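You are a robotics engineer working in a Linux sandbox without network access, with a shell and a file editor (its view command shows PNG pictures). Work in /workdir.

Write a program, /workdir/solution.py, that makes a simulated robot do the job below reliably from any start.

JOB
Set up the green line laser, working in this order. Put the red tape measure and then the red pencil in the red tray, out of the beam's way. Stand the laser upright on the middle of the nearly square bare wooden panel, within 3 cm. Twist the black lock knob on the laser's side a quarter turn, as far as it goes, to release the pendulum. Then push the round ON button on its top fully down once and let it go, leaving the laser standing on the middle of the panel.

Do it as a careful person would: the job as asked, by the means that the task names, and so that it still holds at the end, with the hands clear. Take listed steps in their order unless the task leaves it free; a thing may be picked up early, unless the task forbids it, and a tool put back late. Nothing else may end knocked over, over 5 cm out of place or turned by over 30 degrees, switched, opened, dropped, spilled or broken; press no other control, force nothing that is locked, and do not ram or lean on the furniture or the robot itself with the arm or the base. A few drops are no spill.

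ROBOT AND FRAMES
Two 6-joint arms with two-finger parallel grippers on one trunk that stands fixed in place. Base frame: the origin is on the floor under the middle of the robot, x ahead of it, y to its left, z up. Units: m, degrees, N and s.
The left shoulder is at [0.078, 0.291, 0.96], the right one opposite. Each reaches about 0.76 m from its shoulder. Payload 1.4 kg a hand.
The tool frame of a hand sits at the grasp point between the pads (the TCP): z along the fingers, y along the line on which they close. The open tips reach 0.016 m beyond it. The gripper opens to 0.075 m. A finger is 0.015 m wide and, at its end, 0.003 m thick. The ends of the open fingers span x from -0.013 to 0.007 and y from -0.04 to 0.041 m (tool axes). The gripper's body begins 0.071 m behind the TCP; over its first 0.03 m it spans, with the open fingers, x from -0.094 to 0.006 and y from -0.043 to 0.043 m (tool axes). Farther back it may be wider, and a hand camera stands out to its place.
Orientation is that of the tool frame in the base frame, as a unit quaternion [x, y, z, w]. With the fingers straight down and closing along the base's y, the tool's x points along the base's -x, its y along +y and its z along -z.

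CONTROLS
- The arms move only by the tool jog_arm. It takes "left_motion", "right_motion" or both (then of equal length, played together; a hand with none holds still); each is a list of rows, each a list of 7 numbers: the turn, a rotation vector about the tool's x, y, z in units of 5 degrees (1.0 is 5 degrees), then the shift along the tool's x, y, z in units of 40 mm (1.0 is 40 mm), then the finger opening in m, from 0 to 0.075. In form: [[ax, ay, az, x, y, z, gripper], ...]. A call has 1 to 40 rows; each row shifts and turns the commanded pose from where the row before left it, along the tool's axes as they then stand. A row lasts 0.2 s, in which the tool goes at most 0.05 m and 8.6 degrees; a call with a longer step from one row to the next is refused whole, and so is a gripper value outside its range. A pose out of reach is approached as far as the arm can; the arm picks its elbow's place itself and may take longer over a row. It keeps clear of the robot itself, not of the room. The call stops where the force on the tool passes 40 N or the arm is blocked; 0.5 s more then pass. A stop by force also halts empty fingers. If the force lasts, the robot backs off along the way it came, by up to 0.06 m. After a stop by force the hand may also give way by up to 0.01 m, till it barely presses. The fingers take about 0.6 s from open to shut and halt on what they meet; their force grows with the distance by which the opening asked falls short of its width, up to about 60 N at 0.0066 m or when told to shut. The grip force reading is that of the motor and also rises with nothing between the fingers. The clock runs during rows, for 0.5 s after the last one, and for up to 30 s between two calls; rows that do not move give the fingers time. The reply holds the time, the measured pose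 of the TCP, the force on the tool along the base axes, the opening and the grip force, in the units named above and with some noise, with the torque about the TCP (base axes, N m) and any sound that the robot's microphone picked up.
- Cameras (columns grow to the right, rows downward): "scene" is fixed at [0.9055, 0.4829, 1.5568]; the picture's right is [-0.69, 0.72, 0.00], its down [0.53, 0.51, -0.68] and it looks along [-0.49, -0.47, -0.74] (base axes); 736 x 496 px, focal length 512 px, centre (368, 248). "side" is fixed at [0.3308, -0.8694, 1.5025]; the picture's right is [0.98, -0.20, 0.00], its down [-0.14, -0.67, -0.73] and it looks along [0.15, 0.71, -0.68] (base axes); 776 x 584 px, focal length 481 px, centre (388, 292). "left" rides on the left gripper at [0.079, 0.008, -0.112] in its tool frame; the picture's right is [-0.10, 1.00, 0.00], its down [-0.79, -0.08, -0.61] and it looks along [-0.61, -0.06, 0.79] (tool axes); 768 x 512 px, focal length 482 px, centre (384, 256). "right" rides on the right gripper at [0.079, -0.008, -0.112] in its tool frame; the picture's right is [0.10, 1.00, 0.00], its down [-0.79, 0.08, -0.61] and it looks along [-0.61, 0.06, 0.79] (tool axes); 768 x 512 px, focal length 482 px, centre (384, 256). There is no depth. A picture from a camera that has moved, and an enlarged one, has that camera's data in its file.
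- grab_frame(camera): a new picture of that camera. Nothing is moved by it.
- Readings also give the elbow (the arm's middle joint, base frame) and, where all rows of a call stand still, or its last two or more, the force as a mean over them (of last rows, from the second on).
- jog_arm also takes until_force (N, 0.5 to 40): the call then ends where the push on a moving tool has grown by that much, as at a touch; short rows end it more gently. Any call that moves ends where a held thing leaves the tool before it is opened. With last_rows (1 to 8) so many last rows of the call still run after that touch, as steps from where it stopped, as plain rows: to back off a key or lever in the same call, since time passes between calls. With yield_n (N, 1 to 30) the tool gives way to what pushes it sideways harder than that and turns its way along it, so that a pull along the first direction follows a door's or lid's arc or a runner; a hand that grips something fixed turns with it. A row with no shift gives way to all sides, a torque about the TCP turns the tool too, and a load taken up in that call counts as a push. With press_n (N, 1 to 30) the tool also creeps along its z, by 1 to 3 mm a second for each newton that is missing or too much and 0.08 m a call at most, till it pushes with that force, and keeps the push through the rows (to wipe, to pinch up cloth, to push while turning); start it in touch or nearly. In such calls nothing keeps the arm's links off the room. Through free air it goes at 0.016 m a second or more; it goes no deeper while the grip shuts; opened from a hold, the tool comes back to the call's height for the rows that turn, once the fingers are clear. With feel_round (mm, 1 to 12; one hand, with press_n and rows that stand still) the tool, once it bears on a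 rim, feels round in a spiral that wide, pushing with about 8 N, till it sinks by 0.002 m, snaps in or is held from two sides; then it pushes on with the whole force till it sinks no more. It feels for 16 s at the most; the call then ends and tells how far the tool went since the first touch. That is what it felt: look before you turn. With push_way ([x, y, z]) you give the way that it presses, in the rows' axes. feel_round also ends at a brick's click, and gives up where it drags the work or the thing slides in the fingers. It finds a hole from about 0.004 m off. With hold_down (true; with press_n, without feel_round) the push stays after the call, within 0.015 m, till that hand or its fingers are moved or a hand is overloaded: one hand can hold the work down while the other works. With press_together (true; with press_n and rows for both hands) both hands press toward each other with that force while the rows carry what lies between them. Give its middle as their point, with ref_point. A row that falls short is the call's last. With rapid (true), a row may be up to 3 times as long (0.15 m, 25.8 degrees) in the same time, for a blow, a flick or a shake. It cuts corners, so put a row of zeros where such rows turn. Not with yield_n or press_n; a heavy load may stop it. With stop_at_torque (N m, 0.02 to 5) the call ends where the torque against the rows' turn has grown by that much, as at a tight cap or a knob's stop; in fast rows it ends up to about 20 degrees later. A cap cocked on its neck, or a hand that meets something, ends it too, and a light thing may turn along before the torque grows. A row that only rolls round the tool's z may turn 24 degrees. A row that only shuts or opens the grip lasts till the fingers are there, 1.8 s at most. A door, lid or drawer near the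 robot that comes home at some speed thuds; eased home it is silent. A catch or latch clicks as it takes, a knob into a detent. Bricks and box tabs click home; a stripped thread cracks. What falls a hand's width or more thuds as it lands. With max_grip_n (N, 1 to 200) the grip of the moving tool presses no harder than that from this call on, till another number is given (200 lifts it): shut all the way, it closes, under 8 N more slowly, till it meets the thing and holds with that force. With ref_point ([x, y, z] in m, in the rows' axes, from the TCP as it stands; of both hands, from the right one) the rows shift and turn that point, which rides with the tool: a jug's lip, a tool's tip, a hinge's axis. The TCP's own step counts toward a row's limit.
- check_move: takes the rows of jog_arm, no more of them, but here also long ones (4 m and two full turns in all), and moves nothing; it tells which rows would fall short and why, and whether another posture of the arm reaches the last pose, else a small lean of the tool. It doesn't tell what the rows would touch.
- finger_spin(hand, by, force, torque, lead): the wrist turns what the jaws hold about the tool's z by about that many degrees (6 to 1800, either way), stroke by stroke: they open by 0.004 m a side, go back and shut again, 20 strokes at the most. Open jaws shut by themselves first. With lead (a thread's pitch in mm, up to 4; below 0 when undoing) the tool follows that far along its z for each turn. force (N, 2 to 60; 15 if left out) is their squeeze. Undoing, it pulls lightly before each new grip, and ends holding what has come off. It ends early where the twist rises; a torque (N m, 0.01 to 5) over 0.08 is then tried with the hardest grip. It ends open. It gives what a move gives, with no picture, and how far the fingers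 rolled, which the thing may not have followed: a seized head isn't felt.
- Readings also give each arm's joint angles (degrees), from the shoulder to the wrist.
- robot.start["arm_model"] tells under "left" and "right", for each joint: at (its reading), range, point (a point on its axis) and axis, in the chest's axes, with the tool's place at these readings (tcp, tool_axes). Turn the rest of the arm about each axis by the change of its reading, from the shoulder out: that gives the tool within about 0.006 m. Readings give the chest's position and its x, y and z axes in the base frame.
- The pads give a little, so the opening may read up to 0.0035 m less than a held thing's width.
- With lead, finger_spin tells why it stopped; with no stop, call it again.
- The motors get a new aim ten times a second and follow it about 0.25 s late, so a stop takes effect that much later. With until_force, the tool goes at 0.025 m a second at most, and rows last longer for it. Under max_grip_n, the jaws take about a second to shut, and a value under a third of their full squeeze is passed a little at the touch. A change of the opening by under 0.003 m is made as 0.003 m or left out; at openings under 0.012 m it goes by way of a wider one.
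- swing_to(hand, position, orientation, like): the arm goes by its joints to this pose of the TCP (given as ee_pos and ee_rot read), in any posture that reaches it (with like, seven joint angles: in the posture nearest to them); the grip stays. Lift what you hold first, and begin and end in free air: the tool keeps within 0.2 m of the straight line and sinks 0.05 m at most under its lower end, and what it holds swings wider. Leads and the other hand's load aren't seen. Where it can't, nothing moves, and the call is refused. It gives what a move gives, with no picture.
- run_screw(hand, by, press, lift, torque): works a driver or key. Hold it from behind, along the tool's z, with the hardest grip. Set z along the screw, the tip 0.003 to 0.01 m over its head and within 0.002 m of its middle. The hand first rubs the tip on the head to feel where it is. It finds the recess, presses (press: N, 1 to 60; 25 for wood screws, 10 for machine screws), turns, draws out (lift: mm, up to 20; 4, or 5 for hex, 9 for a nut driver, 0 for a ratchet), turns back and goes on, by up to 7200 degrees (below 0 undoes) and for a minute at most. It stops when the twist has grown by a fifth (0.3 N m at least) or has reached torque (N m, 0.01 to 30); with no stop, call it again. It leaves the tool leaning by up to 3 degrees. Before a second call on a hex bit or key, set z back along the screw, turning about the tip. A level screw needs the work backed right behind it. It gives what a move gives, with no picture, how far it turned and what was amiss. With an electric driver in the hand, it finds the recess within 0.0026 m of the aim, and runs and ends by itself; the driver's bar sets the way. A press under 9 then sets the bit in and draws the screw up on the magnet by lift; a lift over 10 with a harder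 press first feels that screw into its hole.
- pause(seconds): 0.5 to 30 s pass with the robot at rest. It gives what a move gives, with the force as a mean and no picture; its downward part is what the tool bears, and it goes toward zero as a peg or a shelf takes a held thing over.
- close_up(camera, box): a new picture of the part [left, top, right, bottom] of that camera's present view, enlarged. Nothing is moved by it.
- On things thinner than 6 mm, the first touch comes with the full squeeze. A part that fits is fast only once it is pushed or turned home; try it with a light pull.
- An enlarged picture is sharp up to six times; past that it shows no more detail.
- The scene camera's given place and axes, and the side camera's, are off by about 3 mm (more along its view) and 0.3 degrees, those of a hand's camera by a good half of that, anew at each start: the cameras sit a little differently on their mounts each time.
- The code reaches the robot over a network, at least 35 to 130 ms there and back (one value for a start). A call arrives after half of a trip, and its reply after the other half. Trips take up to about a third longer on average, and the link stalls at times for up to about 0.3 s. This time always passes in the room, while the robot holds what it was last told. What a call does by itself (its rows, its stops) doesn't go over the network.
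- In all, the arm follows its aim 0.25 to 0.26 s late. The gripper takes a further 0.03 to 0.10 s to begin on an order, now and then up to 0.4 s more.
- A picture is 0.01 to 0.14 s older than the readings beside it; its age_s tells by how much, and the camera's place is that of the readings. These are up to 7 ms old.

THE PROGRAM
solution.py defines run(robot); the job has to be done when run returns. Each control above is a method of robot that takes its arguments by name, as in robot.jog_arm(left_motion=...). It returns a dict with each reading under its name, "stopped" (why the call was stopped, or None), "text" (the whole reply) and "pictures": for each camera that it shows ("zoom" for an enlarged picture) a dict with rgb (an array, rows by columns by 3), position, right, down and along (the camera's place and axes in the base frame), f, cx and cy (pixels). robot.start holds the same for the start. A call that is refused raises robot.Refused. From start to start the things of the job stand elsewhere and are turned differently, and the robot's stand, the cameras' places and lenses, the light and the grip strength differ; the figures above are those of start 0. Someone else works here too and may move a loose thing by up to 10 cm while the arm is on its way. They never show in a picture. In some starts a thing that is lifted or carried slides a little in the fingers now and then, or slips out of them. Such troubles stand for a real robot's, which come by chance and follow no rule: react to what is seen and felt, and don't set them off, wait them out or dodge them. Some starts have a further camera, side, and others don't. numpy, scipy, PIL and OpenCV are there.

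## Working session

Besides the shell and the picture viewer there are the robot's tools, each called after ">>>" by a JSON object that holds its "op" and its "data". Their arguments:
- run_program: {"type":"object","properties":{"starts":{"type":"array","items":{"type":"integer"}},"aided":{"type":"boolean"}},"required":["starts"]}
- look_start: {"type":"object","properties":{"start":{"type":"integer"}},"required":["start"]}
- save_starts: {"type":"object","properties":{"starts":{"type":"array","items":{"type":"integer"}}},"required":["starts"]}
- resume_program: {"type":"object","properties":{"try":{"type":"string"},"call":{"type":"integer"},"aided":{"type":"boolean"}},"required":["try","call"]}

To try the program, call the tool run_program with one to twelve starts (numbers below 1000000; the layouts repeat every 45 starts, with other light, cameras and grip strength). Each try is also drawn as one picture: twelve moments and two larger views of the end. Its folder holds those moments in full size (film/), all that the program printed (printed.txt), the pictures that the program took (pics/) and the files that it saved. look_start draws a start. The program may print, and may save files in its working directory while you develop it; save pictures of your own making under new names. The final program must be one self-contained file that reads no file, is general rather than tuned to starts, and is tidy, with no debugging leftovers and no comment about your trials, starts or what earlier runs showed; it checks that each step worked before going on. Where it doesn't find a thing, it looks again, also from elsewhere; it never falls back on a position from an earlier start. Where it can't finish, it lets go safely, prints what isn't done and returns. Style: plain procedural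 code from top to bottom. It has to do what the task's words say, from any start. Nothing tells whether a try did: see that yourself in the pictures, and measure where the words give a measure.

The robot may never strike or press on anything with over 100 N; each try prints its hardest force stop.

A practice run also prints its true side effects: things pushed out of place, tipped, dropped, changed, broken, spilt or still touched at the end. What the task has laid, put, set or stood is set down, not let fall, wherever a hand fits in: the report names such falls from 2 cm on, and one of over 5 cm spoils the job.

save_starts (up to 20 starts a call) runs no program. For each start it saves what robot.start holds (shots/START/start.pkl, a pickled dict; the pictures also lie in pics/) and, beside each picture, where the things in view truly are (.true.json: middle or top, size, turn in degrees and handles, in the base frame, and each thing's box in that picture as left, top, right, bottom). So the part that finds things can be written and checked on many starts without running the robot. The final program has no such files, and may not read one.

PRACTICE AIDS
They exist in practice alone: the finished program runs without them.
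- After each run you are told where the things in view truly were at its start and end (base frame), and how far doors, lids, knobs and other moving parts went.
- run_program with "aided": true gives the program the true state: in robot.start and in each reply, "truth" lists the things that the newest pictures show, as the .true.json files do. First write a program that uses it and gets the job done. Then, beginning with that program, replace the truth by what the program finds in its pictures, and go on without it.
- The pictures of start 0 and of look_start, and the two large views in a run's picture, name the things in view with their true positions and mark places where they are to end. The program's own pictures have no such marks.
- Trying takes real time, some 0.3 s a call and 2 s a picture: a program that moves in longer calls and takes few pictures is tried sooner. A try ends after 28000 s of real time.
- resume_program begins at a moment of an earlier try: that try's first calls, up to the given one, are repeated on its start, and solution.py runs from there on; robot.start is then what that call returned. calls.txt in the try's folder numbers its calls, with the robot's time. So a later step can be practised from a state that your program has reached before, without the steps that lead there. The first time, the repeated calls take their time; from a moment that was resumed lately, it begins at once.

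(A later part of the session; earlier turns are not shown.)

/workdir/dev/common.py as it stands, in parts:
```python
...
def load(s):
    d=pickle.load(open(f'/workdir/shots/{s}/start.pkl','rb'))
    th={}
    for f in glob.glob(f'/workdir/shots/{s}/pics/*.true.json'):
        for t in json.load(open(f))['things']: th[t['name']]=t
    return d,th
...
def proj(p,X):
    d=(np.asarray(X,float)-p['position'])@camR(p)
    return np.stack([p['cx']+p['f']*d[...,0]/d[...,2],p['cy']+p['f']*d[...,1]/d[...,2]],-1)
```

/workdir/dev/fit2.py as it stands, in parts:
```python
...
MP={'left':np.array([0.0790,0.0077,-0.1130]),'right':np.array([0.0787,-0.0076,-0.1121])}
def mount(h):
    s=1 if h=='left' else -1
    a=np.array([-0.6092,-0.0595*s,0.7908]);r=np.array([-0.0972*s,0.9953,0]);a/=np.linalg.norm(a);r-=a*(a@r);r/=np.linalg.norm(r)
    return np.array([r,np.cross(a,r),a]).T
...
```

View /workdir/dev/z.png

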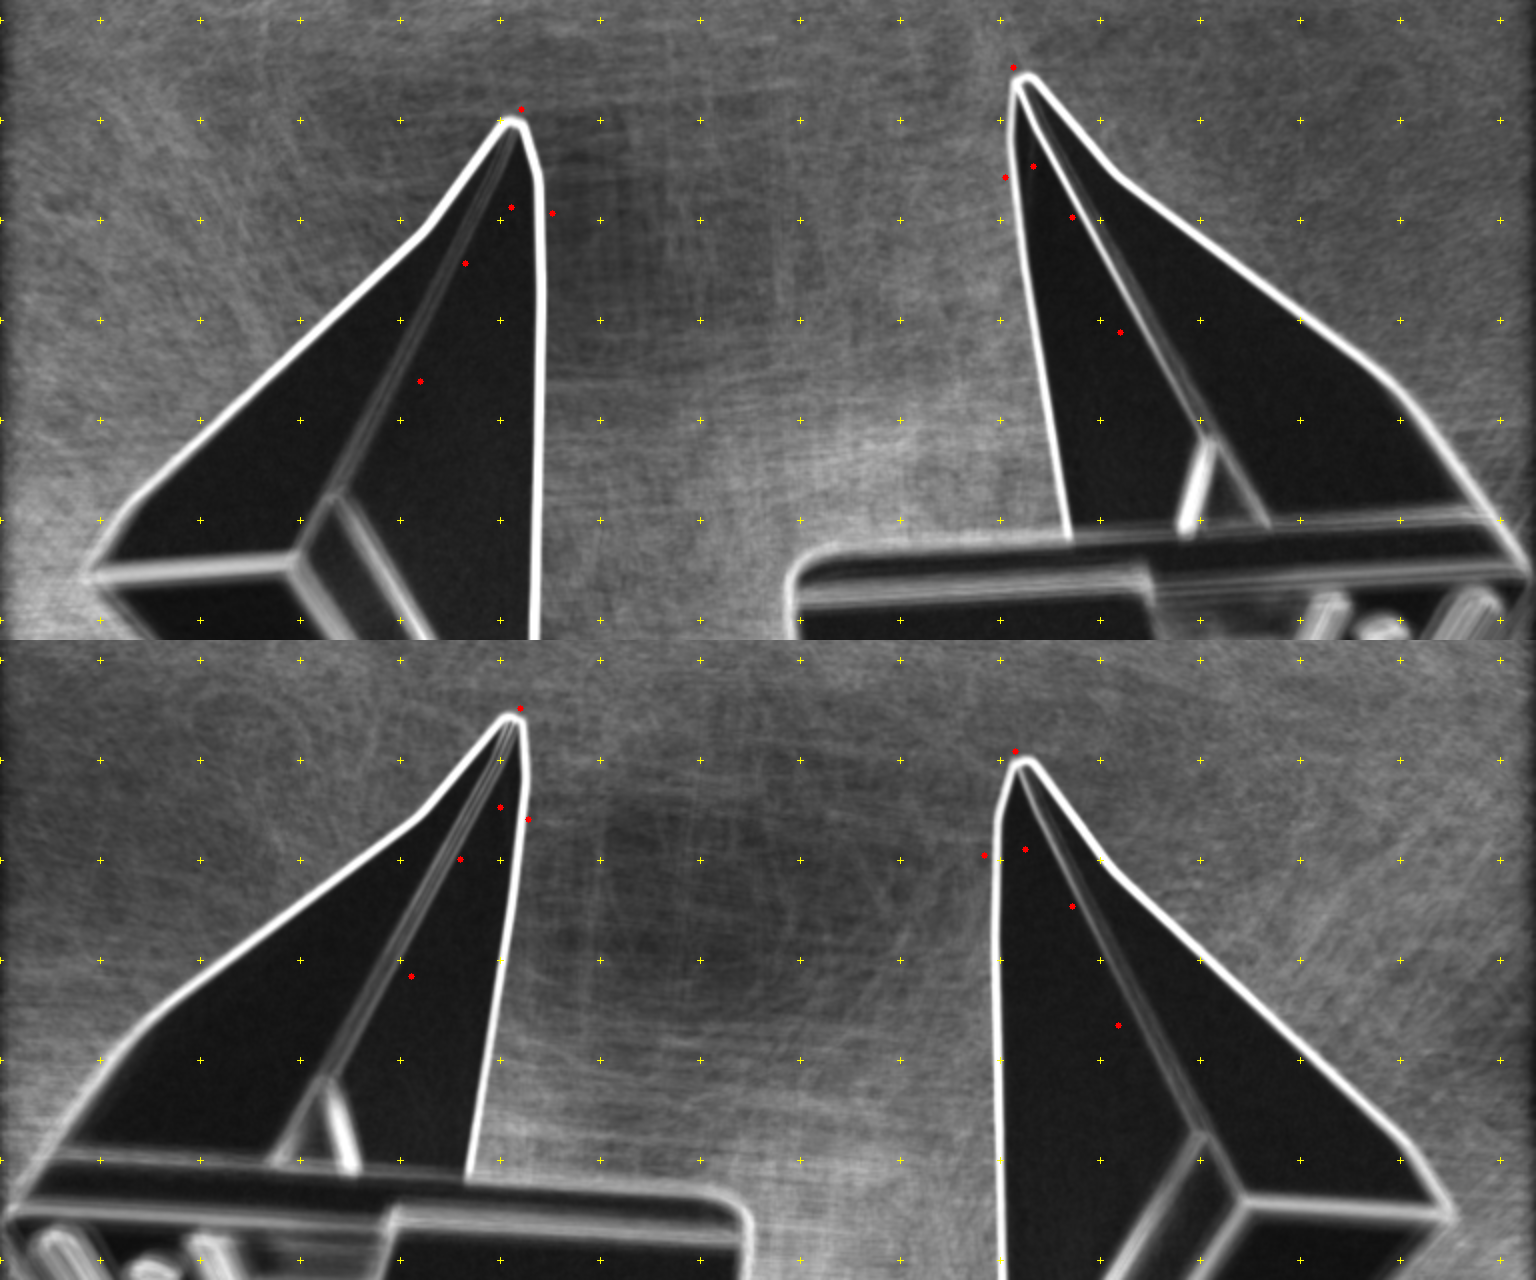

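```bash
cd /workdir/dev; cat > fing2.py <<'E'
from common import *
from fit2 import mount,MP
from scipy.ndimage import map_coordinates
from scipy.optimize import minimize
cam={h:dict(position=MP[h],right=mount(h)[:,0],down=mount(h)[:,1],along=mount(h)[:,2],f=481.6,cx=384,cy=256) for h in MP}
ref={h:cv2.GaussianBlur(np.load(f'fing_{h}.npy'),(0,0),0.7) for h in MP}
pairs=[((270.5,290),(512.5,268)),((269.5,230),(505.5,210)),((260.5,201.5),(508.5,180)),((252.5,201),(516,178)),((213.5,255.5),(558,227)),((63.5,392.5),(698,332)),((43,427),(722,362))]
P=[]
for a,b in pairs:
    r=least_squares(lambda X:np.r_[proj(cam['left'],X*[1,-1,1])-a,proj(cam['left'],X)-b],[0,0.04,0]);P.append(r.x);print(r.x,r.fun)
r=least_squares(lambda X:np.r_[proj(cam['left'],[X[0],-0.0378,X[1]])-(267,440)],[0,0]);P=np.array([[r.x[0],0.0378,r.x[1]]]+P)[:-1]
def samples(P): return np.concatenate([a+(b-a)*np.linspace(0.1,0.9,9)[:,None] for a,b in zip(P,P[1:])])
def cost(x):
    S=samples(x.reshape(-1,3)/1000);c=0
    for h in MP:
        for s in (1,-1):
            uv=proj(cam[h],S*[1,s,1])-0.5;c-=map_coordinates(ref[h],[uv[:,1],uv[:,0]],order=3,prefilter=False).mean()
    return c+0.0005*((x-P.ravel()*1000)**2).sum()
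print(cost(P.ravel()*1000));r=minimize(cost,P.ravel()*1000,method='BFGS',options=dict(eps=0.02));print(r.fun);print(np.round(r.x.reshape(-1,3),1))
E
python3 fing2.py
```

```text
[-0.018   0.0378  0.0009] [-0.1507 -2.0278  0.1462  1.9678]
[-0.0056  0.0378  0.0155] [-0.03   -0.3668  0.0291  0.3562]
[0.0046 0.0383 0.0163] [-0.0146 -0.1714  0.0142  0.1662]
[0.0061 0.04   0.0145] [-0.0205 -0.2401  0.0199  0.2324]
[ 0.0054  0.0452 -0.0112] [-0.0509 -0.6444  0.0488  0.6174]
[ 0.024   0.0468 -0.0668] [ -0.6577 -10.2592   0.6078   9.48  ]
[ 0.023   0.0477 -0.0717] [ -0.7549 -12.5581   0.6937  11.5402]
-1.8347222805023193
-1.9663629649575192
[[-42.5  37.9 -34.8]
 [-17.2  37.2   0. ]
 [ -4.4  37.   13.3]
 [  5.1  37.4  14.9]
 [  6.7  39.7  14. ]
 [  5.1  45.6 -11.7]
 [ 24.1  47.4 -65.3]]
```

```bash
cd /workdir/dev; cat > col.py <<'E'
from common import *
import matplotlib
E
cat > col.py <<'E'
from common import *
S={}
for s in range(60):
    d,th=load(s)
    for c in ('scene','side'):
        p=d['pictures'][c];im=p['rgb'];hsv=cv2.cvtColor(im.astype(np.float32)/255,cv2.COLOR_RGB2HSV)
        for n,key in (('coffee pod tray','tray'),('bare wood panel','wood'),('line laser','green'),('tape measure','tape'),("carpenter's pencil",'pencil')):
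            t=th[n];u,v=proj(p,t['centre']);w=int(p['f']*{'tray':0.05,'wood':0.045,'green':0.035,'tape':0.04,'pencil':0.03}[key]/np.linalg.norm(p['position']-t['centre']))
            if u<w or v<w: continue
            a=hsv[int(v)-w:int(v)+w,int(u)-w:int(u)+w].reshape(-1,3)
            if len(a)==0: continue
            if key=='wood':
                b=a[(a[:,1]>0.2)]
            else: b=a[(a[:,1]>0.4)&(a[:,2]>0.15)]
            if len(b)<10: continue
            b=b.copy();b[:,0]=(b[:,0]+60)%360-60
            S.setdefault(key,[]).append(np.percentile(b,[10,50,90],axis=0).T.ravel())
        X=np.stack(np.meshgrid(np.linspace(.48,.65,20),np.linspace(-.5,.4,50),[0.72]),-1).reshape(-1,3);uv=proj(p,X).astype(int)
        ok=(uv[:,0]>=0)&(uv[:,0]<im.shape[1])&(uv[:,1]>=0)&(uv[:,1]<im.shape[0]);a=hsv[uv[ok,1],uv[ok,0]];a=a[a[:,1]<0.35]
        S.setdefault('cloth',[]).append(np.percentile(a,[10,50,90],axis=0).T.ravel())
np.set_printoptions(precision=2)
for k,v in S.items(): v=np.array(v);print(k,len(v));print(np.percentile(v,[0,5,50,95,100],axis=0))
E
python3 col.py
```

```text
tray 120
[[-9.35 -8.28 -7.23  0.49  0.51  0.52  0.32  0.45  0.5 ]
 [-5.32 -3.9  -2.41  0.51  0.54  0.56  0.36  0.49  0.54]
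 [ 0.    0.67  1.71  0.61  0.64  0.67  0.53  0.59  0.62]
 [ 2.23  2.71  3.45  0.69  0.72  0.77  0.71  0.75  0.78]
 [ 4.56  5.29  6.    0.73  0.75  0.8   0.78  0.83  0.87]]
wood 120
[[29.57 31.11 32.47  0.25  0.28  0.34  0.47  0.52  0.55]
 [30.45 32.69 33.83  0.31  0.34  0.39  0.51  0.56  0.61]
 [33.84 35.84 37.19  0.38  0.41  0.46  0.6   0.66  0.71]
 [37.16 39.24 41.25  0.44  0.47  0.51  0.72  0.8   0.84]
 [39.04 41.54 43.2   0.46  0.49  0.53  0.79  0.88  0.95]]
green 120
[[ 99.47 104.4  108.62   0.4    0.41   0.43   0.19   0.2    0.25]
 [105.86 110.27 113.62   0.4    0.42   0.45   0.24   0.28   0.34]
 [113.65 118.12 122.48   0.41   0.45   0.49   0.33   0.38   0.43]
 [126.95 130.19 134.26   0.43   0.51   0.55   0.42   0.49   0.56]
 [130.81 135.   140.16   0.45   0.53   0.57   0.56   0.59   0.76]]
tape 120
[[-12.38  -8.4   -6.68   0.42   0.51   0.54   0.17   0.45   0.47]
 [ -7.3   -3.85  -2.08   0.44   0.55   0.58   0.21   0.49   0.53]
 [ -0.84   0.76   1.76   0.47   0.63   0.67   0.41   0.59   0.61]
 [  2.31   3.01   3.99   0.5    0.69   0.74   0.6    0.74   0.77]
 [  5.5    6.17   9.22   0.52   0.7    0.75   0.68   0.8    0.83]]
pencil 120
[[-14.83  -9.18  -7.58   0.41   0.46   0.52   0.17   0.4    0.45]
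 [ -7.09  -3.4   -1.68   0.44   0.55   0.6    0.19   0.45   0.49]
 [ -0.95   0.91   1.98   0.5    0.62   0.71   0.29   0.55   0.6 ]
 [  2.1    3.38  33.6    0.56   0.69   0.89   0.48   0.69   0.75]
 [  5.34  32.15  37.27   0.59   0.71   1.     0.56   0.72   0.76]]
cloth 120
[[  0.    12.    32.67   0.01   0.02   0.06   0.17   0.23   0.32]
 [  0.    21.73 175.38   0.01   0.03   0.07   0.19   0.29   0.36]
 [ 34.02 228.   287.1    0.03   0.06   0.12   0.26   0.35   0.44]
 [220.12 300.   348.     0.09   0.14   0.31   0.33   0.45   0.77]
 [245.12 324.   352.5    0.12   0.19   0.33   0.42   0.55   0.87]]
```

```bash
cd /workdir/dev; mkdir -p parts; cat > parts/a_base.py <<'E'
"""Set up the line laser: clear the tape measure and the pencil into the tray, stand the laser
on the panel, free its pendulum and switch it on.

Things are found by fitting their shapes to colour outlines in the pictures. The hands' readings
are corrected by matching the bench cloth's pattern between the hand cameras and the scene camera.
Poses are 4 x 4 matrices in the base frame; a thing's origin is the middle of its foot.
Lengths are in metres, angles in degrees.
"""
from itertools import product
from types import SimpleNamespace

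import cv2
import numpy as np
from scipy import ndimage
from scipy.optimize import least_squares
from scipy.spatial.transform import Rotation

HANDS = ("left", "right")
BENCH_Z = 0.72
PANEL_HEIGHT = 0.018
TRAY_FLOOR = 0.004


class GiveUp(Exception):
    """A step cannot be finished."""


# ---------------------------------------------------------------- poses

def shift(x, y, z):
    x, y, z = np.broadcast_arrays(x, y, z)
    pose = np.tile(np.eye(4), x.shape + (1, 1))
    pose[..., :3, 3] = np.stack([x, y, z], -1)
    return pose


def turn(axis, degrees):
    angle = np.radians(degrees)
    i, j = {"x": (1, 2), "y": (2, 0), "z": (0, 1)}[axis]
    pose = np.tile(np.eye(4), np.shape(angle) + (1, 1))
    pose[..., i, i] = pose[..., j, j] = np.cos(angle)
    pose[..., j, i] = np.sin(angle)
    pose[..., i, j] = -np.sin(angle)
    return pose


def standing(x, y, z, yaw):
    return shift(x, y, z) @ turn("z", yaw)


def nudged(pose, twist):
    """The pose shifted by twist[:3] and turned about its own origin by twist[3:], in base axes."""
    moved = pose.copy()
    moved[:3, 3] += twist[:3]
    moved[:3, :3] = cv2.Rodrigues(np.radians(twist[3:]))[0] @ pose[:3, :3]
    return moved


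def twist_between(start, end):
    rotation = Rotation.from_matrix(end[:3, :3] @ start[:3, :3].T)
    return np.r_[end[:3, 3] - start[:3, 3], rotation.as_rotvec(degrees=True)]


def placed(pose, points):
    return np.asarray(points) @ np.swapaxes(pose[..., :3, :3], -1, -2) + pose[..., None, :3, 3]


def yaw_of(pose):
    return np.degrees(np.arctan2(pose[..., 1, 0], pose[..., 0, 0]))


def tilt_of(pose):
    return np.degrees(np.arccos(np.clip(pose[2, 2], -1, 1)))


def wrapped(degrees):
    return (degrees + 180) % 360 - 180


def apart(first, second):
    """Level distance between two poses."""
    return np.linalg.norm(first[..., :2, 3] - second[..., :2, 3], axis=-1)


E
cat > parts/b_see.py <<'E'
# ---------------------------------------------------------------- the things' shapes

def corners(xs, ys, zs):
    return np.array(list(product(xs, ys, zs)))


def discs(x, y, zs, radius):
    angles = np.radians(np.arange(0, 360, 15))
    return np.array([[x + radius * np.cos(a), y + radius * np.sin(a), z] for z in zs for a in angles])


def rounded_box(half_x, half_y, levels, radius):
    """levels: (height, inset) pairs."""
    angles = np.radians(np.arange(0, 91, 22.5))
    return np.array([[sx * (half_x - radius + (radius - inset) * np.cos(a)),
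                      sy * (half_y - radius + (radius - inset) * np.sin(a)), z]
                     for z, inset in levels for a in angles for sx in (1, -1) for sy in (1, -1)])


LASER_LEVELS = [(0.0165, 0.002), (0.022, 0.0), (0.088, 0.0), (0.0926, 0.0009), (0.0965, 0.0035),
                (0.0991, 0.0074), (0.1, 0.012)]
LASER_MARKS = [
    (discs(0, 0.015, (0.1, 0.1055), 0.0099), (0, 0, 1)),
    (discs(0.012, -0.018, (0.1005,), 0.005), (0, 0, 1)),
    (discs(-0.012, -0.018, (0.1005,), 0.005), (0, 0, 1)),
    (corners((-0.029, 0.029), (-0.0455,), (0.029, 0.087)), (0, -1, 0)),
    (corners((-0.018, 0.018), (0.045, 0.046), (0.043, 0.087)), (0, 1, 0)),
    (corners((0.035,), (-0.025, 0.025), (0.042, 0.07)), (1, 0, 0)),
]
# For each thing: its colour, the convex part that has this colour, marks of other colours on it
# with the way they face, its half extents and height, and the turn after which it looks the same.
THINGS = {
    "tray": SimpleNamespace(colour="red", body=rounded_box(0.125, 0.1, [(0, 0), (0.05, 0)], 0.008),
                            marks=[], size=(0.125, 0.1, 0.05), period=180),
    "panel": SimpleNamespace(colour="wood", body=corners((-0.09, 0.09), (-0.1, 0.1), (0, PANEL_HEIGHT)),
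                             marks=[], size=(0.09, 0.1, PANEL_HEIGHT), period=180),
    "laser": SimpleNamespace(colour="green", body=rounded_box(0.035, 0.045, LASER_LEVELS, 0.012),
                             marks=LASER_MARKS, size=(0.037, 0.047, 0.106), period=360),
    "tape": SimpleNamespace(colour="red", body=discs(0, 0, (0.035,), 0.0238),
                            marks=[], size=(0.035, 0.035, 0.035), period=20),
    "pencil": SimpleNamespace(colour="red", body=corners((-0.0775, 0.0775), (-0.0058, 0.0058), (0.0005, 0.007)),
                              marks=[], size=(0.095, 0.006, 0.008), period=180),
}


# ---------------------------------------------------------------- finding things in pictures

def view_of(picture):
    pose = shift(*picture["position"])
    axes = np.array([picture["right"], picture["down"], picture["along"]]).T
    pose[:3, :3] = Rotation.from_matrix(axes).as_matrix()
    rgb = np.asarray(picture["rgb"], np.float32) / 255
    hsv = cv2.cvtColor(cv2.GaussianBlur(rgb, (0, 0), 0.7), cv2.COLOR_RGB2HSV)
    return SimpleNamespace(rgb=rgb, hsv=hsv, pose=pose, f=picture["f"],
                           centre=np.array([picture["cx"], picture["cy"]]) - 0.5)


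def project(view, points):
    local = (points - view.pose[:3, 3]) @ view.pose[:3, :3]
    return view.centre + view.f * local[..., :2] / np.maximum(local[..., 2:], 0.01)


def on_level(view, pixels, z):
    """Where the rays through these pixels meet the level z."""
    flat = (np.asarray(pixels, float) - view.centre) / view.f
    rays = np.concatenate([flat, np.ones_like(flat[..., :1])], -1) @ view.pose[:3, :3].T
    return view.pose[:3, 3] + rays * (z - view.pose[2, 3]) / np.minimum(rays[..., 2:], -1e-3)


def pixel_size(view, pose):
    return np.linalg.norm(pose[:3, 3] - view.pose[:3, 3]) / view.f


def colour_mask(view, colour):
    hue, saturation, value = np.moveaxis(view.hsv, -1, 0)
    middle, spread, least_saturation, least_value = {
        "red": (-2, 15, 0.36, 0.14), "wood": (36, 13, 0.22, 0.25), "green": (118, 30, 0.22, 0.08)}[colour]
    return (np.abs(wrapped(hue - middle)) < spread) & (saturation > least_saturation) & (value > least_value)


def hull_of(view, pose, points):
    return cv2.convexHull(project(view, placed(pose, points)).astype(np.float32))[:, 0]


def filled(view, pose, points, margin=0):
    """Mask of the pixels that a convex shape covers."""
    mask = np.zeros(view.rgb.shape[:2], np.uint8)
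    outline = np.round(np.clip(hull_of(view, pose, points), -1e4, 1e4)).astype(np.int32)
    cv2.fillConvexPoly(mask, outline, 1)
    if margin:
        cv2.polylines(mask, [outline], True, 1, 2 * int(margin) + 1)
    return mask > 0


def outline_points(mask):
    """Points between the mask's pixels and their neighbours outside it."""
    rows, columns = np.nonzero(mask[:, 1:] != mask[:, :-1])
    across = np.c_[columns + 0.5, rows]
    rows, columns = np.nonzero(mask[1:] != mask[:-1])
    return np.r_[across, np.c_[columns, rows + 0.5]]


def visible_parts(view, name, pose):
    eye = placed(np.linalg.inv(pose), [view.pose[:3, 3]])[0]
    facing = [points for points, normal in THINGS[name].marks
              if (eye - points[0]) @ normal > 0.15 * np.linalg.norm(eye)]
    return [THINGS[name].body] + facing


def outline_gaps(view, parts, pose, points):
    """Signed distance in pixels from each point to the nearest outline of the parts."""
    gaps = []
    for part in parts:
        hull = hull_of(view, pose, part).astype(float)
        sides = np.roll(hull, -1, 0) - hull
        normals = sides[:, ::-1] * (1, -1) / (np.linalg.norm(sides, axis=1, keepdims=True) + 1e-9)
        gaps.append((points @ normals.T - (hull * normals).sum(1)).max(1))
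    gaps = np.array(gaps)
    return gaps[np.abs(gaps).argmin(0), np.arange(len(points))]


def fit_outline(view, name, pose, points, freedom, widths=(0.006, 0.002, 0.0006)):
    """Move the pose till the thing's outlines lie on the points; freedom is its spread on six axes."""
    points = points[::len(points) // 350 + 1]
    parts = visible_parts(view, name, pose)
    freedom = np.asarray(freedom, float)
    spread = np.diag(freedom)[freedom > 0]

    def residuals(steps, width):
        gaps = outline_gaps(view, parts, nudged(pose, (steps - 1) @ spread), points) / width
        return np.r_[gaps / np.sqrt(1 + gaps ** 2), steps - 1]

    steps = np.ones(len(spread))
    for width in widths:
        pixels = max(width / pixel_size(view, pose), 1.0)
        steps = least_squares(residuals, steps, args=(pixels,), diff_step=1e-3, max_nfev=15, xtol=1e-3).x
    return nudged(pose, (steps - 1) @ spread)


def match_of(view, name, pose, mask, points):
    """0 to 1: how much of the thing's outline is seen, less any colour that spills over it."""
    parts = visible_parts(view, name, pose)
    slack = max(0.0012 / pixel_size(view, pose), 1.2)
    hulls = [hull_of(view, pose, part) for part in parts]
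    length = sum(np.abs(np.roll(hull, -1, 0) - hull).sum() for hull in hulls)
    seen = (np.abs(outline_gaps(view, parts, pose, points)) < slack).sum() / length
    inside = (mask & filled(view, pose, parts[0], slack)).sum() / mask.sum()
    return min(seen, 1.0) * inside ** 2


def blobs_of(view, name, known):
    """Connected patches of the thing's colour, leaving out other things of that colour."""
    mask = colour_mask(view, THINGS[name].colour)
    if name in ("tape", "pencil") and "tray" in known:
        margin = 1 + 0.002 / pixel_size(view, known["tray"])
        mask &= ~filled(view, known["tray"], THINGS["tray"].body, margin)
    count, labels, stats, _ = cv2.connectedComponentsWithStats(mask.astype(np.uint8))
    largest = np.argsort(-stats[1:, cv2.CC_STAT_AREA])[:25] + 1
    return [labels == k for k in largest if stats[k, cv2.CC_STAT_AREA] > 30]


def support_z(known, name, x, y):
    """Height of what a thing stands on at this place."""
    if name != "panel" and "panel" in known:
        local = placed(np.linalg.inv(known["panel"]), [[x, y, 0]])[0]
        if (np.abs(local[:2]) < THINGS["panel"].size[:2]).all():
            return BENCH_Z + PANEL_HEIGHT
    return BENCH_Z


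def search(view, name, known, near=None, radius=0.15):
    """Fit the thing to each likely patch of its colour: a list of (match, pose), best first."""
    thing = THINGS[name]
    found = []
    for blob in blobs_of(view, name, known):
        middle = np.argwhere(blob).mean(0)[::-1]
        x, y, _ = on_level(view, middle, BENCH_Z + thing.body[:, 2].mean())
        z = support_z(known, name, x, y)
        x, y, _ = on_level(view, middle, z + (thing.body[:, 2].min() + thing.body[:, 2].max()) / 2)
        guesses = standing(x, y, z, np.arange(0, thing.period, 20))
        if np.hypot(x, y) > 1.1 or x < -0.2 or (near is not None and apart(guesses[0], near) > radius):
            continue
        areas = [cv2.contourArea(hull_of(view, guess, thing.body)) for guess in guesses]
        if not 0.25 * min(areas) < blob.sum() < 1.6 * max(areas):
            continue
        points = outline_points(blob if thing.marks else ndimage.binary_fill_holes(blob))
        freedom = (0.05, 0.05, 0, 0, 0, 30)
        rough = [fit_outline(view, name, guess, points[::len(points) // 120 + 1], freedom, (0.015, 0.004))
                 for guess in guesses]
        rough.sort(key=lambda pose: -match_of(view, name, pose, blob, points))
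        for pose in rough[:2]:
            pose = fit_outline(view, name, pose, points, (0.02, 0.02, 0.002, 0, 0, 10))
            found.append((match_of(view, name, pose, blob, points), pose))
    return sorted(found, key=lambda entry: -entry[0])


E
cat > tsee.py <<'E'
import sys,time
from common import load,save,montage,label,np
exec(open('parts/a_base.py').read()+open('parts/b_see.py').read())
N={'tray':'coffee pod tray','panel':'bare wood panel','laser':'line laser','tape':'tape measure','pencil':"carpenter's pencil"}
for s in range(int(sys.argv[1]),int(sys.argv[2])):
    d,th=load(s); v=view_of(d['pictures'][sys.argv[3]]); known={}; o='%2d'%s; t=time.time()
    for n in N:
        f=search(v,n,known)
        if not f: o+=f' | {n} NONE'; continue
        known[n]=P=f[0][1]; e=(P[:2,3]-th[N[n]]['centre'][:2])*1000; per=THINGS[n].period
        ey=(yaw_of(P)-th[N[n]]['yaw']+per/2)%per-per/2 if n!='tape' else 0
        oth=max([m for m,p in f if apart(p,P)>0.05]+[0])
        o+=' | %.2f/%.2f %2.0f %3.0f%s'%(f[0][0],oth,np.hypot(*e),ey,' BAD' if np.hypot(*e)>28 or abs(ey)>8 else '')
    print(o,'%.1fs'%(time.time()-t),flush=True)
E
export OMP_NUM_THREADS=1; (python3 tsee.py 0 30 scene > o1.txt &  python3 tsee.py 30 60 scene > o2.txt; wait); cat o1.txt o2.txt
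```

```text
 0 | 0.94/0.00  2   0 | 0.92/0.00  7   1 | 0.52/0.00  4  -0 | 0.68/0.45  7   0 | 0.98/0.20 13  -0 1.6s
 1 | 0.84/0.00  3  -0 | 0.74/0.00 11  -0 | 0.57/0.00 19  -2 | 0.60/0.04 20   0 | 0.93/0.03 22   1 1.2s
 2 | 0.79/0.00  7  -0 | 0.85/0.00  5   0 | 0.50/0.00  7 -180 BAD | 0.94/0.30  9   0 | 1.00/0.14 11   0 1.4s
 3 | 0.90/0.00  9  -0 | 0.95/0.00  6   0 | 0.72/0.00  6   1 | 0.69/0.64 610   0 BAD | 0.99/0.19 11   0 1.8s
 4 | 0.99/0.00  8  -0 | 0.99/0.00  3   1 | 0.54/0.00  2  -1 | 0.58/0.55  3   0 | 1.00/0.21  7   0 1.7s
 5 | 0.68/0.00  6  -0 | 0.58/0.00 12  -0 | 0.89/0.00 12   2 | 0.68/0.03  8   0 | 0.97/0.03 17   0 1.1s
 6 | 0.78/0.00  1   1 | 0.92/0.00  1   1 | 0.68/0.00  2   1 | 0.87/0.41  6   0 | 0.96/0.09  9  -0 1.4s
 7 | 0.98/0.00  8   0 | 0.77/0.00 13  -1 | 0.62/0.00 10  -2 | 0.54/0.40 13   0 | 0.95/0.28 17  -0 1.8s
 8 | 0.89/0.00  7  -0 | 0.59/0.00  3  -1 | 0.46/0.00 37 -180 BAD | 0.77/0.26  7   0 | 0.99/0.12 17  -1 1.6s
 9 | 0.63/0.00 10   0 | 0.48/0.00  7  -1 | 0.67/0.00  9  -0 | 0.98/0.56 12   0 | 0.89/0.11 11   0 1.4s
10 | 0.99/0.00  9  -0 | 0.80/0.00  4   0 | 0.58/0.00  4   1 | 0.85/0.40  8   0 | 0.99/0.21 15   0 1.5s
11 | 0.97/0.00 12  -1 | 0.96/0.00 11  -0 | 0.58/0.00 12   1 | 0.54/0.50 12   0 | 0.97/0.21 18   0 1.7s
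12 | 0.88/0.00  6   0 | 0.97/0.00 10  -0 | 0.70/0.00  9   0 | 1.00/0.40 10   0 | 0.97/0.19 18   0 1.4s
13 | 0.98/0.00 10  -1 | 0.98/0.00  5  -0 | 0.59/0.00  5   3 | 0.78/0.55  1   0 | 0.97/0.21  8  -1 1.6s
14 | 0.63/0.00  5   0 | 0.95/0.00  7  -0 | 0.82/0.00  5 -180 BAD | 0.57/0.02  8   0 | 0.99/0.02  6  -0 1.1s
15 | 0.66/0.00 10   1 | 0.80/0.00  5   0 | 0.88/0.00 11   0 | 0.89/0.50 10   0 | 0.99/0.26 16   0 1.6s
16 | 0.97/0.00  8   0 | 0.95/0.00  7   0 | 0.68/0.00  9   1 | 0.60/0.48  9   0 | 0.96/0.21 15   0 1.7s
17 | 0.80/0.00  5   0 | 0.53/0.00  7   1 | 0.81/0.00 11 -180 BAD | 0.50/0.26  5   0 | 0.98/0.10  7   0 1.5s
18 | 0.97/0.00  4   0 | 0.95/0.00  2  -1 | 0.48/0.00  4  -1 | 0.59/0.56 141   0 BAD | 0.94/0.24 16  -0 1.9s
19 | 0.94/0.00 11   1 | 0.78/0.22  2   1 | 0.57/0.00  2   1 | 0.55/0.48 603   0 BAD | 0.87/0.20 21   0 1.9s
20 | 0.56/0.00 10   0 | 0.98/0.00 13  -0 | 0.59/0.00 12 -175 BAD | 0.57/0.03  3   0 | 0.98/0.03 21   0 1.2s
21 | 0.94/0.00  9   1 | 0.85/0.00  4  -0 | 0.60/0.00  4   1 | 0.57/0.39  3   0 | 0.96/0.10 19   0 1.2s
22 | 0.61/0.00  1   0 | 1.00/0.00  2   0 | 0.75/0.00  5 -180 BAD | 0.93/0.03  8   0 | 0.99/0.03  9   0 1.1s
23 | 0.99/0.00  3  -0 | 0.98/0.00  1   0 | 0.68/0.00  7 179 BAD | 0.74/0.02  7   0 | 0.95/0.02 10  -0 1.3s
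24 | 0.65/0.00  5  -1 | 0.78/0.00  2  -1 | 0.55/0.00  6  -3 | 0.54/0.04  3   0 | 0.93/0.02  9  -0 1.2s
25 | 0.96/0.00  3  -0 | 0.94/0.00  1   0 | 0.65/0.00  1   2 | 1.00/0.48  4   0 | 0.96/0.17  8  -0 1.4s
26 | 0.80/0.00  4  -1 | 0.98/0.00  2  -0 | 0.48/0.00  2  -1 | 1.00/0.49  4   0 | 0.97/0.24  7   0 1.5s
27 | 0.69/0.00 10  -1 | 0.93/0.00 11  -1 | 0.56/0.00 16 179 BAD | 1.00/0.38 14   0 | 0.96/0.75 18   0 1.5s
28 | 0.85/0.00  6   1 | 0.93/0.00  9   0 | 0.73/0.00 13   1 | 0.69/0.29 12   0 | 0.98/0.15  7  -0 1.3s
29 | 0.99/0.00  9  -0 | 0.68/0.00 10   0 | 0.52/0.00  5   1 | 0.74/0.47  9   0 | 0.98/0.10 15   0 1.3s
30 | 0.72/0.00  5  -0 | 0.92/0.00  6  -1 | 0.62/0.00 10 -180 BAD | 1.00/0.46 11   0 | 0.96/0.14  9  -0 1.7s
31 | 0.92/0.00 15  -0 | 0.83/0.15 13   0 | 0.52/0.00 11   1 | 0.64/0.59 15   0 | 1.00/0.22 14  -0 2.1s
32 | 0.95/0.00  9  -0 | 0.82/0.00  8   0 | 0.74/0.00  6  -0 | 0.68/0.50  3   0 | 0.94/0.19 11   0 1.4s
33 | 0.66/0.00  8   0 | 0.86/0.25  9  -1 | 0.49/0.00  5  -1 | 0.86/0.69  6   0 | 0.98/0.20  3  -0 1.6s
34 | 0.71/0.00  2   0 | 0.98/0.00  3   0 | 0.86/0.00  4 -180 BAD | 0.59/0.02  4   0 | 1.00/0.02  9   0 1.1s
35 | 0.94/0.00  3   0 | 0.78/0.00  2   0 | 0.53/0.00  1  -0 | 1.00/0.30  5   0 | 1.00/0.10 11   0 1.3s
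36 | 0.89/0.00  5   0 | 0.95/0.00  6  -1 | 0.51/0.00  3   0 | 0.78/0.49  6   0 | 0.98/0.17 13  -0 1.5s
37 | 0.74/0.00  4  -0 | 0.94/0.00  8  -0 | 0.73/0.00  3 179 BAD | 0.90/0.02  6   0 | 0.98/0.03  9   0 1.1s
38 | 1.00/0.00 12   0 | 0.96/0.00  5  -0 | 0.70/0.00  7   0 | 0.70/0.38  2   0 | 0.96/0.08 13   0 1.3s
39 | 0.95/0.00 12   0 | 0.81/0.00 10   0 | 0.56/0.00  7   0 | 0.58/0.57 14   0 | 0.96/0.07 18   0 1.4s
40 | 0.81/0.00  7  -0 | 0.89/0.00  2  -1 | 0.52/0.00 12  -3 | 0.58/0.03  5   0 | 0.98/0.04 10  -0 1.3s
41 | 0.99/0.00  6  -1 | 0.90/0.00  6   0 | 0.63/0.00  5   0 | 0.75/0.72 585   0 BAD | 0.98/0.17  8   0 1.7s
42 | 0.98/0.00  7   0 | 0.99/0.00  9   1 | 0.72/0.00  9 178 BAD | 0.58/0.02 13   0 | 0.92/0.18  8   0 1.3s
43 | 0.91/0.00  6   0 | 0.96/0.00  4  -0 | 0.81/0.00 11   0 | 0.61/0.41 13   0 | 0.90/0.06  7   0 1.3s
44 | 0.68/0.00 11  -1 | 0.97/0.00 16  -0 | 0.77/0.00 18 179 BAD | 0.66/0.03 17   0 | 0.99/0.03 21  -0 1.1s
45 | 0.95/0.00  4   0 | 0.94/0.00 11   0 | 0.61/0.00 11  -1 | 0.90/0.37 11   0 | 0.95/0.10 18  -0 1.4s
46 | 0.97/0.00  6   0 | 0.85/0.00  5  -0 | 0.64/0.00  1  -1 | 0.57/0.03  2   0 | 0.99/0.03  8  -0 1.1s
47 | 0.75/0.00  9  -1 | 0.95/0.00  3   0 | 0.69/0.00  6 179 BAD | 1.00/0.25  8   0 | 0.96/0.20  9  -0 1.3s
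48 | 0.99/0.00 13  -1 | 0.90/0.00  8   1 | 0.58/0.00  7  -3 | 0.73/0.03  9   0 | 0.99/0.05  5   0 1.2s
49 | 0.91/0.00  7  -1 | 0.98/0.00  1   0 | 0.67/0.00  4  -3 | 0.64/0.57  2   0 | 0.96/0.07  9  -0 1.4s
50 | 0.63/0.00  7  -1 | 0.64/0.00 11  -1 | 0.81/0.00 19   1 | 0.78/0.04 10   0 | 0.97/0.02 19   0 1.1s
51 | 0.99/0.00 15   0 | 0.99/0.00  5   0 | 0.59/0.00  6   1 | 0.66/0.55  6   0 | 0.97/0.22 22  -0 1.6s
52 | 0.98/0.00  6   1 | 0.96/0.00  1   0 | 0.83/0.00  6   0 | 0.65/0.30  7   0 | 1.00/0.16 11   0 1.2s
53 | 0.95/0.00 12   0 | 0.79/0.00  9  -0 | 0.66/0.00  6 179 BAD | 0.54/0.36  5   0 | 0.93/0.06 23  -0 1.3s
54 | 1.00/0.00  6  -0 | 0.93/0.00  1  -1 | 0.66/0.00  1   0 | 0.61/0.61 305   0 BAD | 1.00/0.18 17  -0 1.4s
55 | 0.97/0.00  9  -1 | 0.97/0.00 12   0 | 0.76/0.00 12  -1 | 0.80/0.37 11   0 | 0.96/0.18  4   0 1.5s
56 | 0.80/0.00  1  -1 | 0.95/0.00  3  -0 | 0.57/0.00  3   1 | 1.00/0.55  6   0 | 1.00/0.25 11  -0 1.8s
57 | 0.85/0.00  4   0 | 0.59/0.00  9   0 | 0.83/0.00  7   2 | 0.53/0.04  6   0 | 0.98/0.00  4   0 1.0s
58 | 0.97/0.00  7  -0 | 0.60/0.00  6  -0 | 0.63/0.00  5  -0 | 0.56/0.46  2   0 | 0.98/0.16 10   1 1.7s
59 | 1.00/0.00  8   0 | 0.97/0.28  8   0 | 0.55/0.00  2   0 | 0.73/0.39  2   0 | 0.96/0.12  5  -0 1.4s
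```

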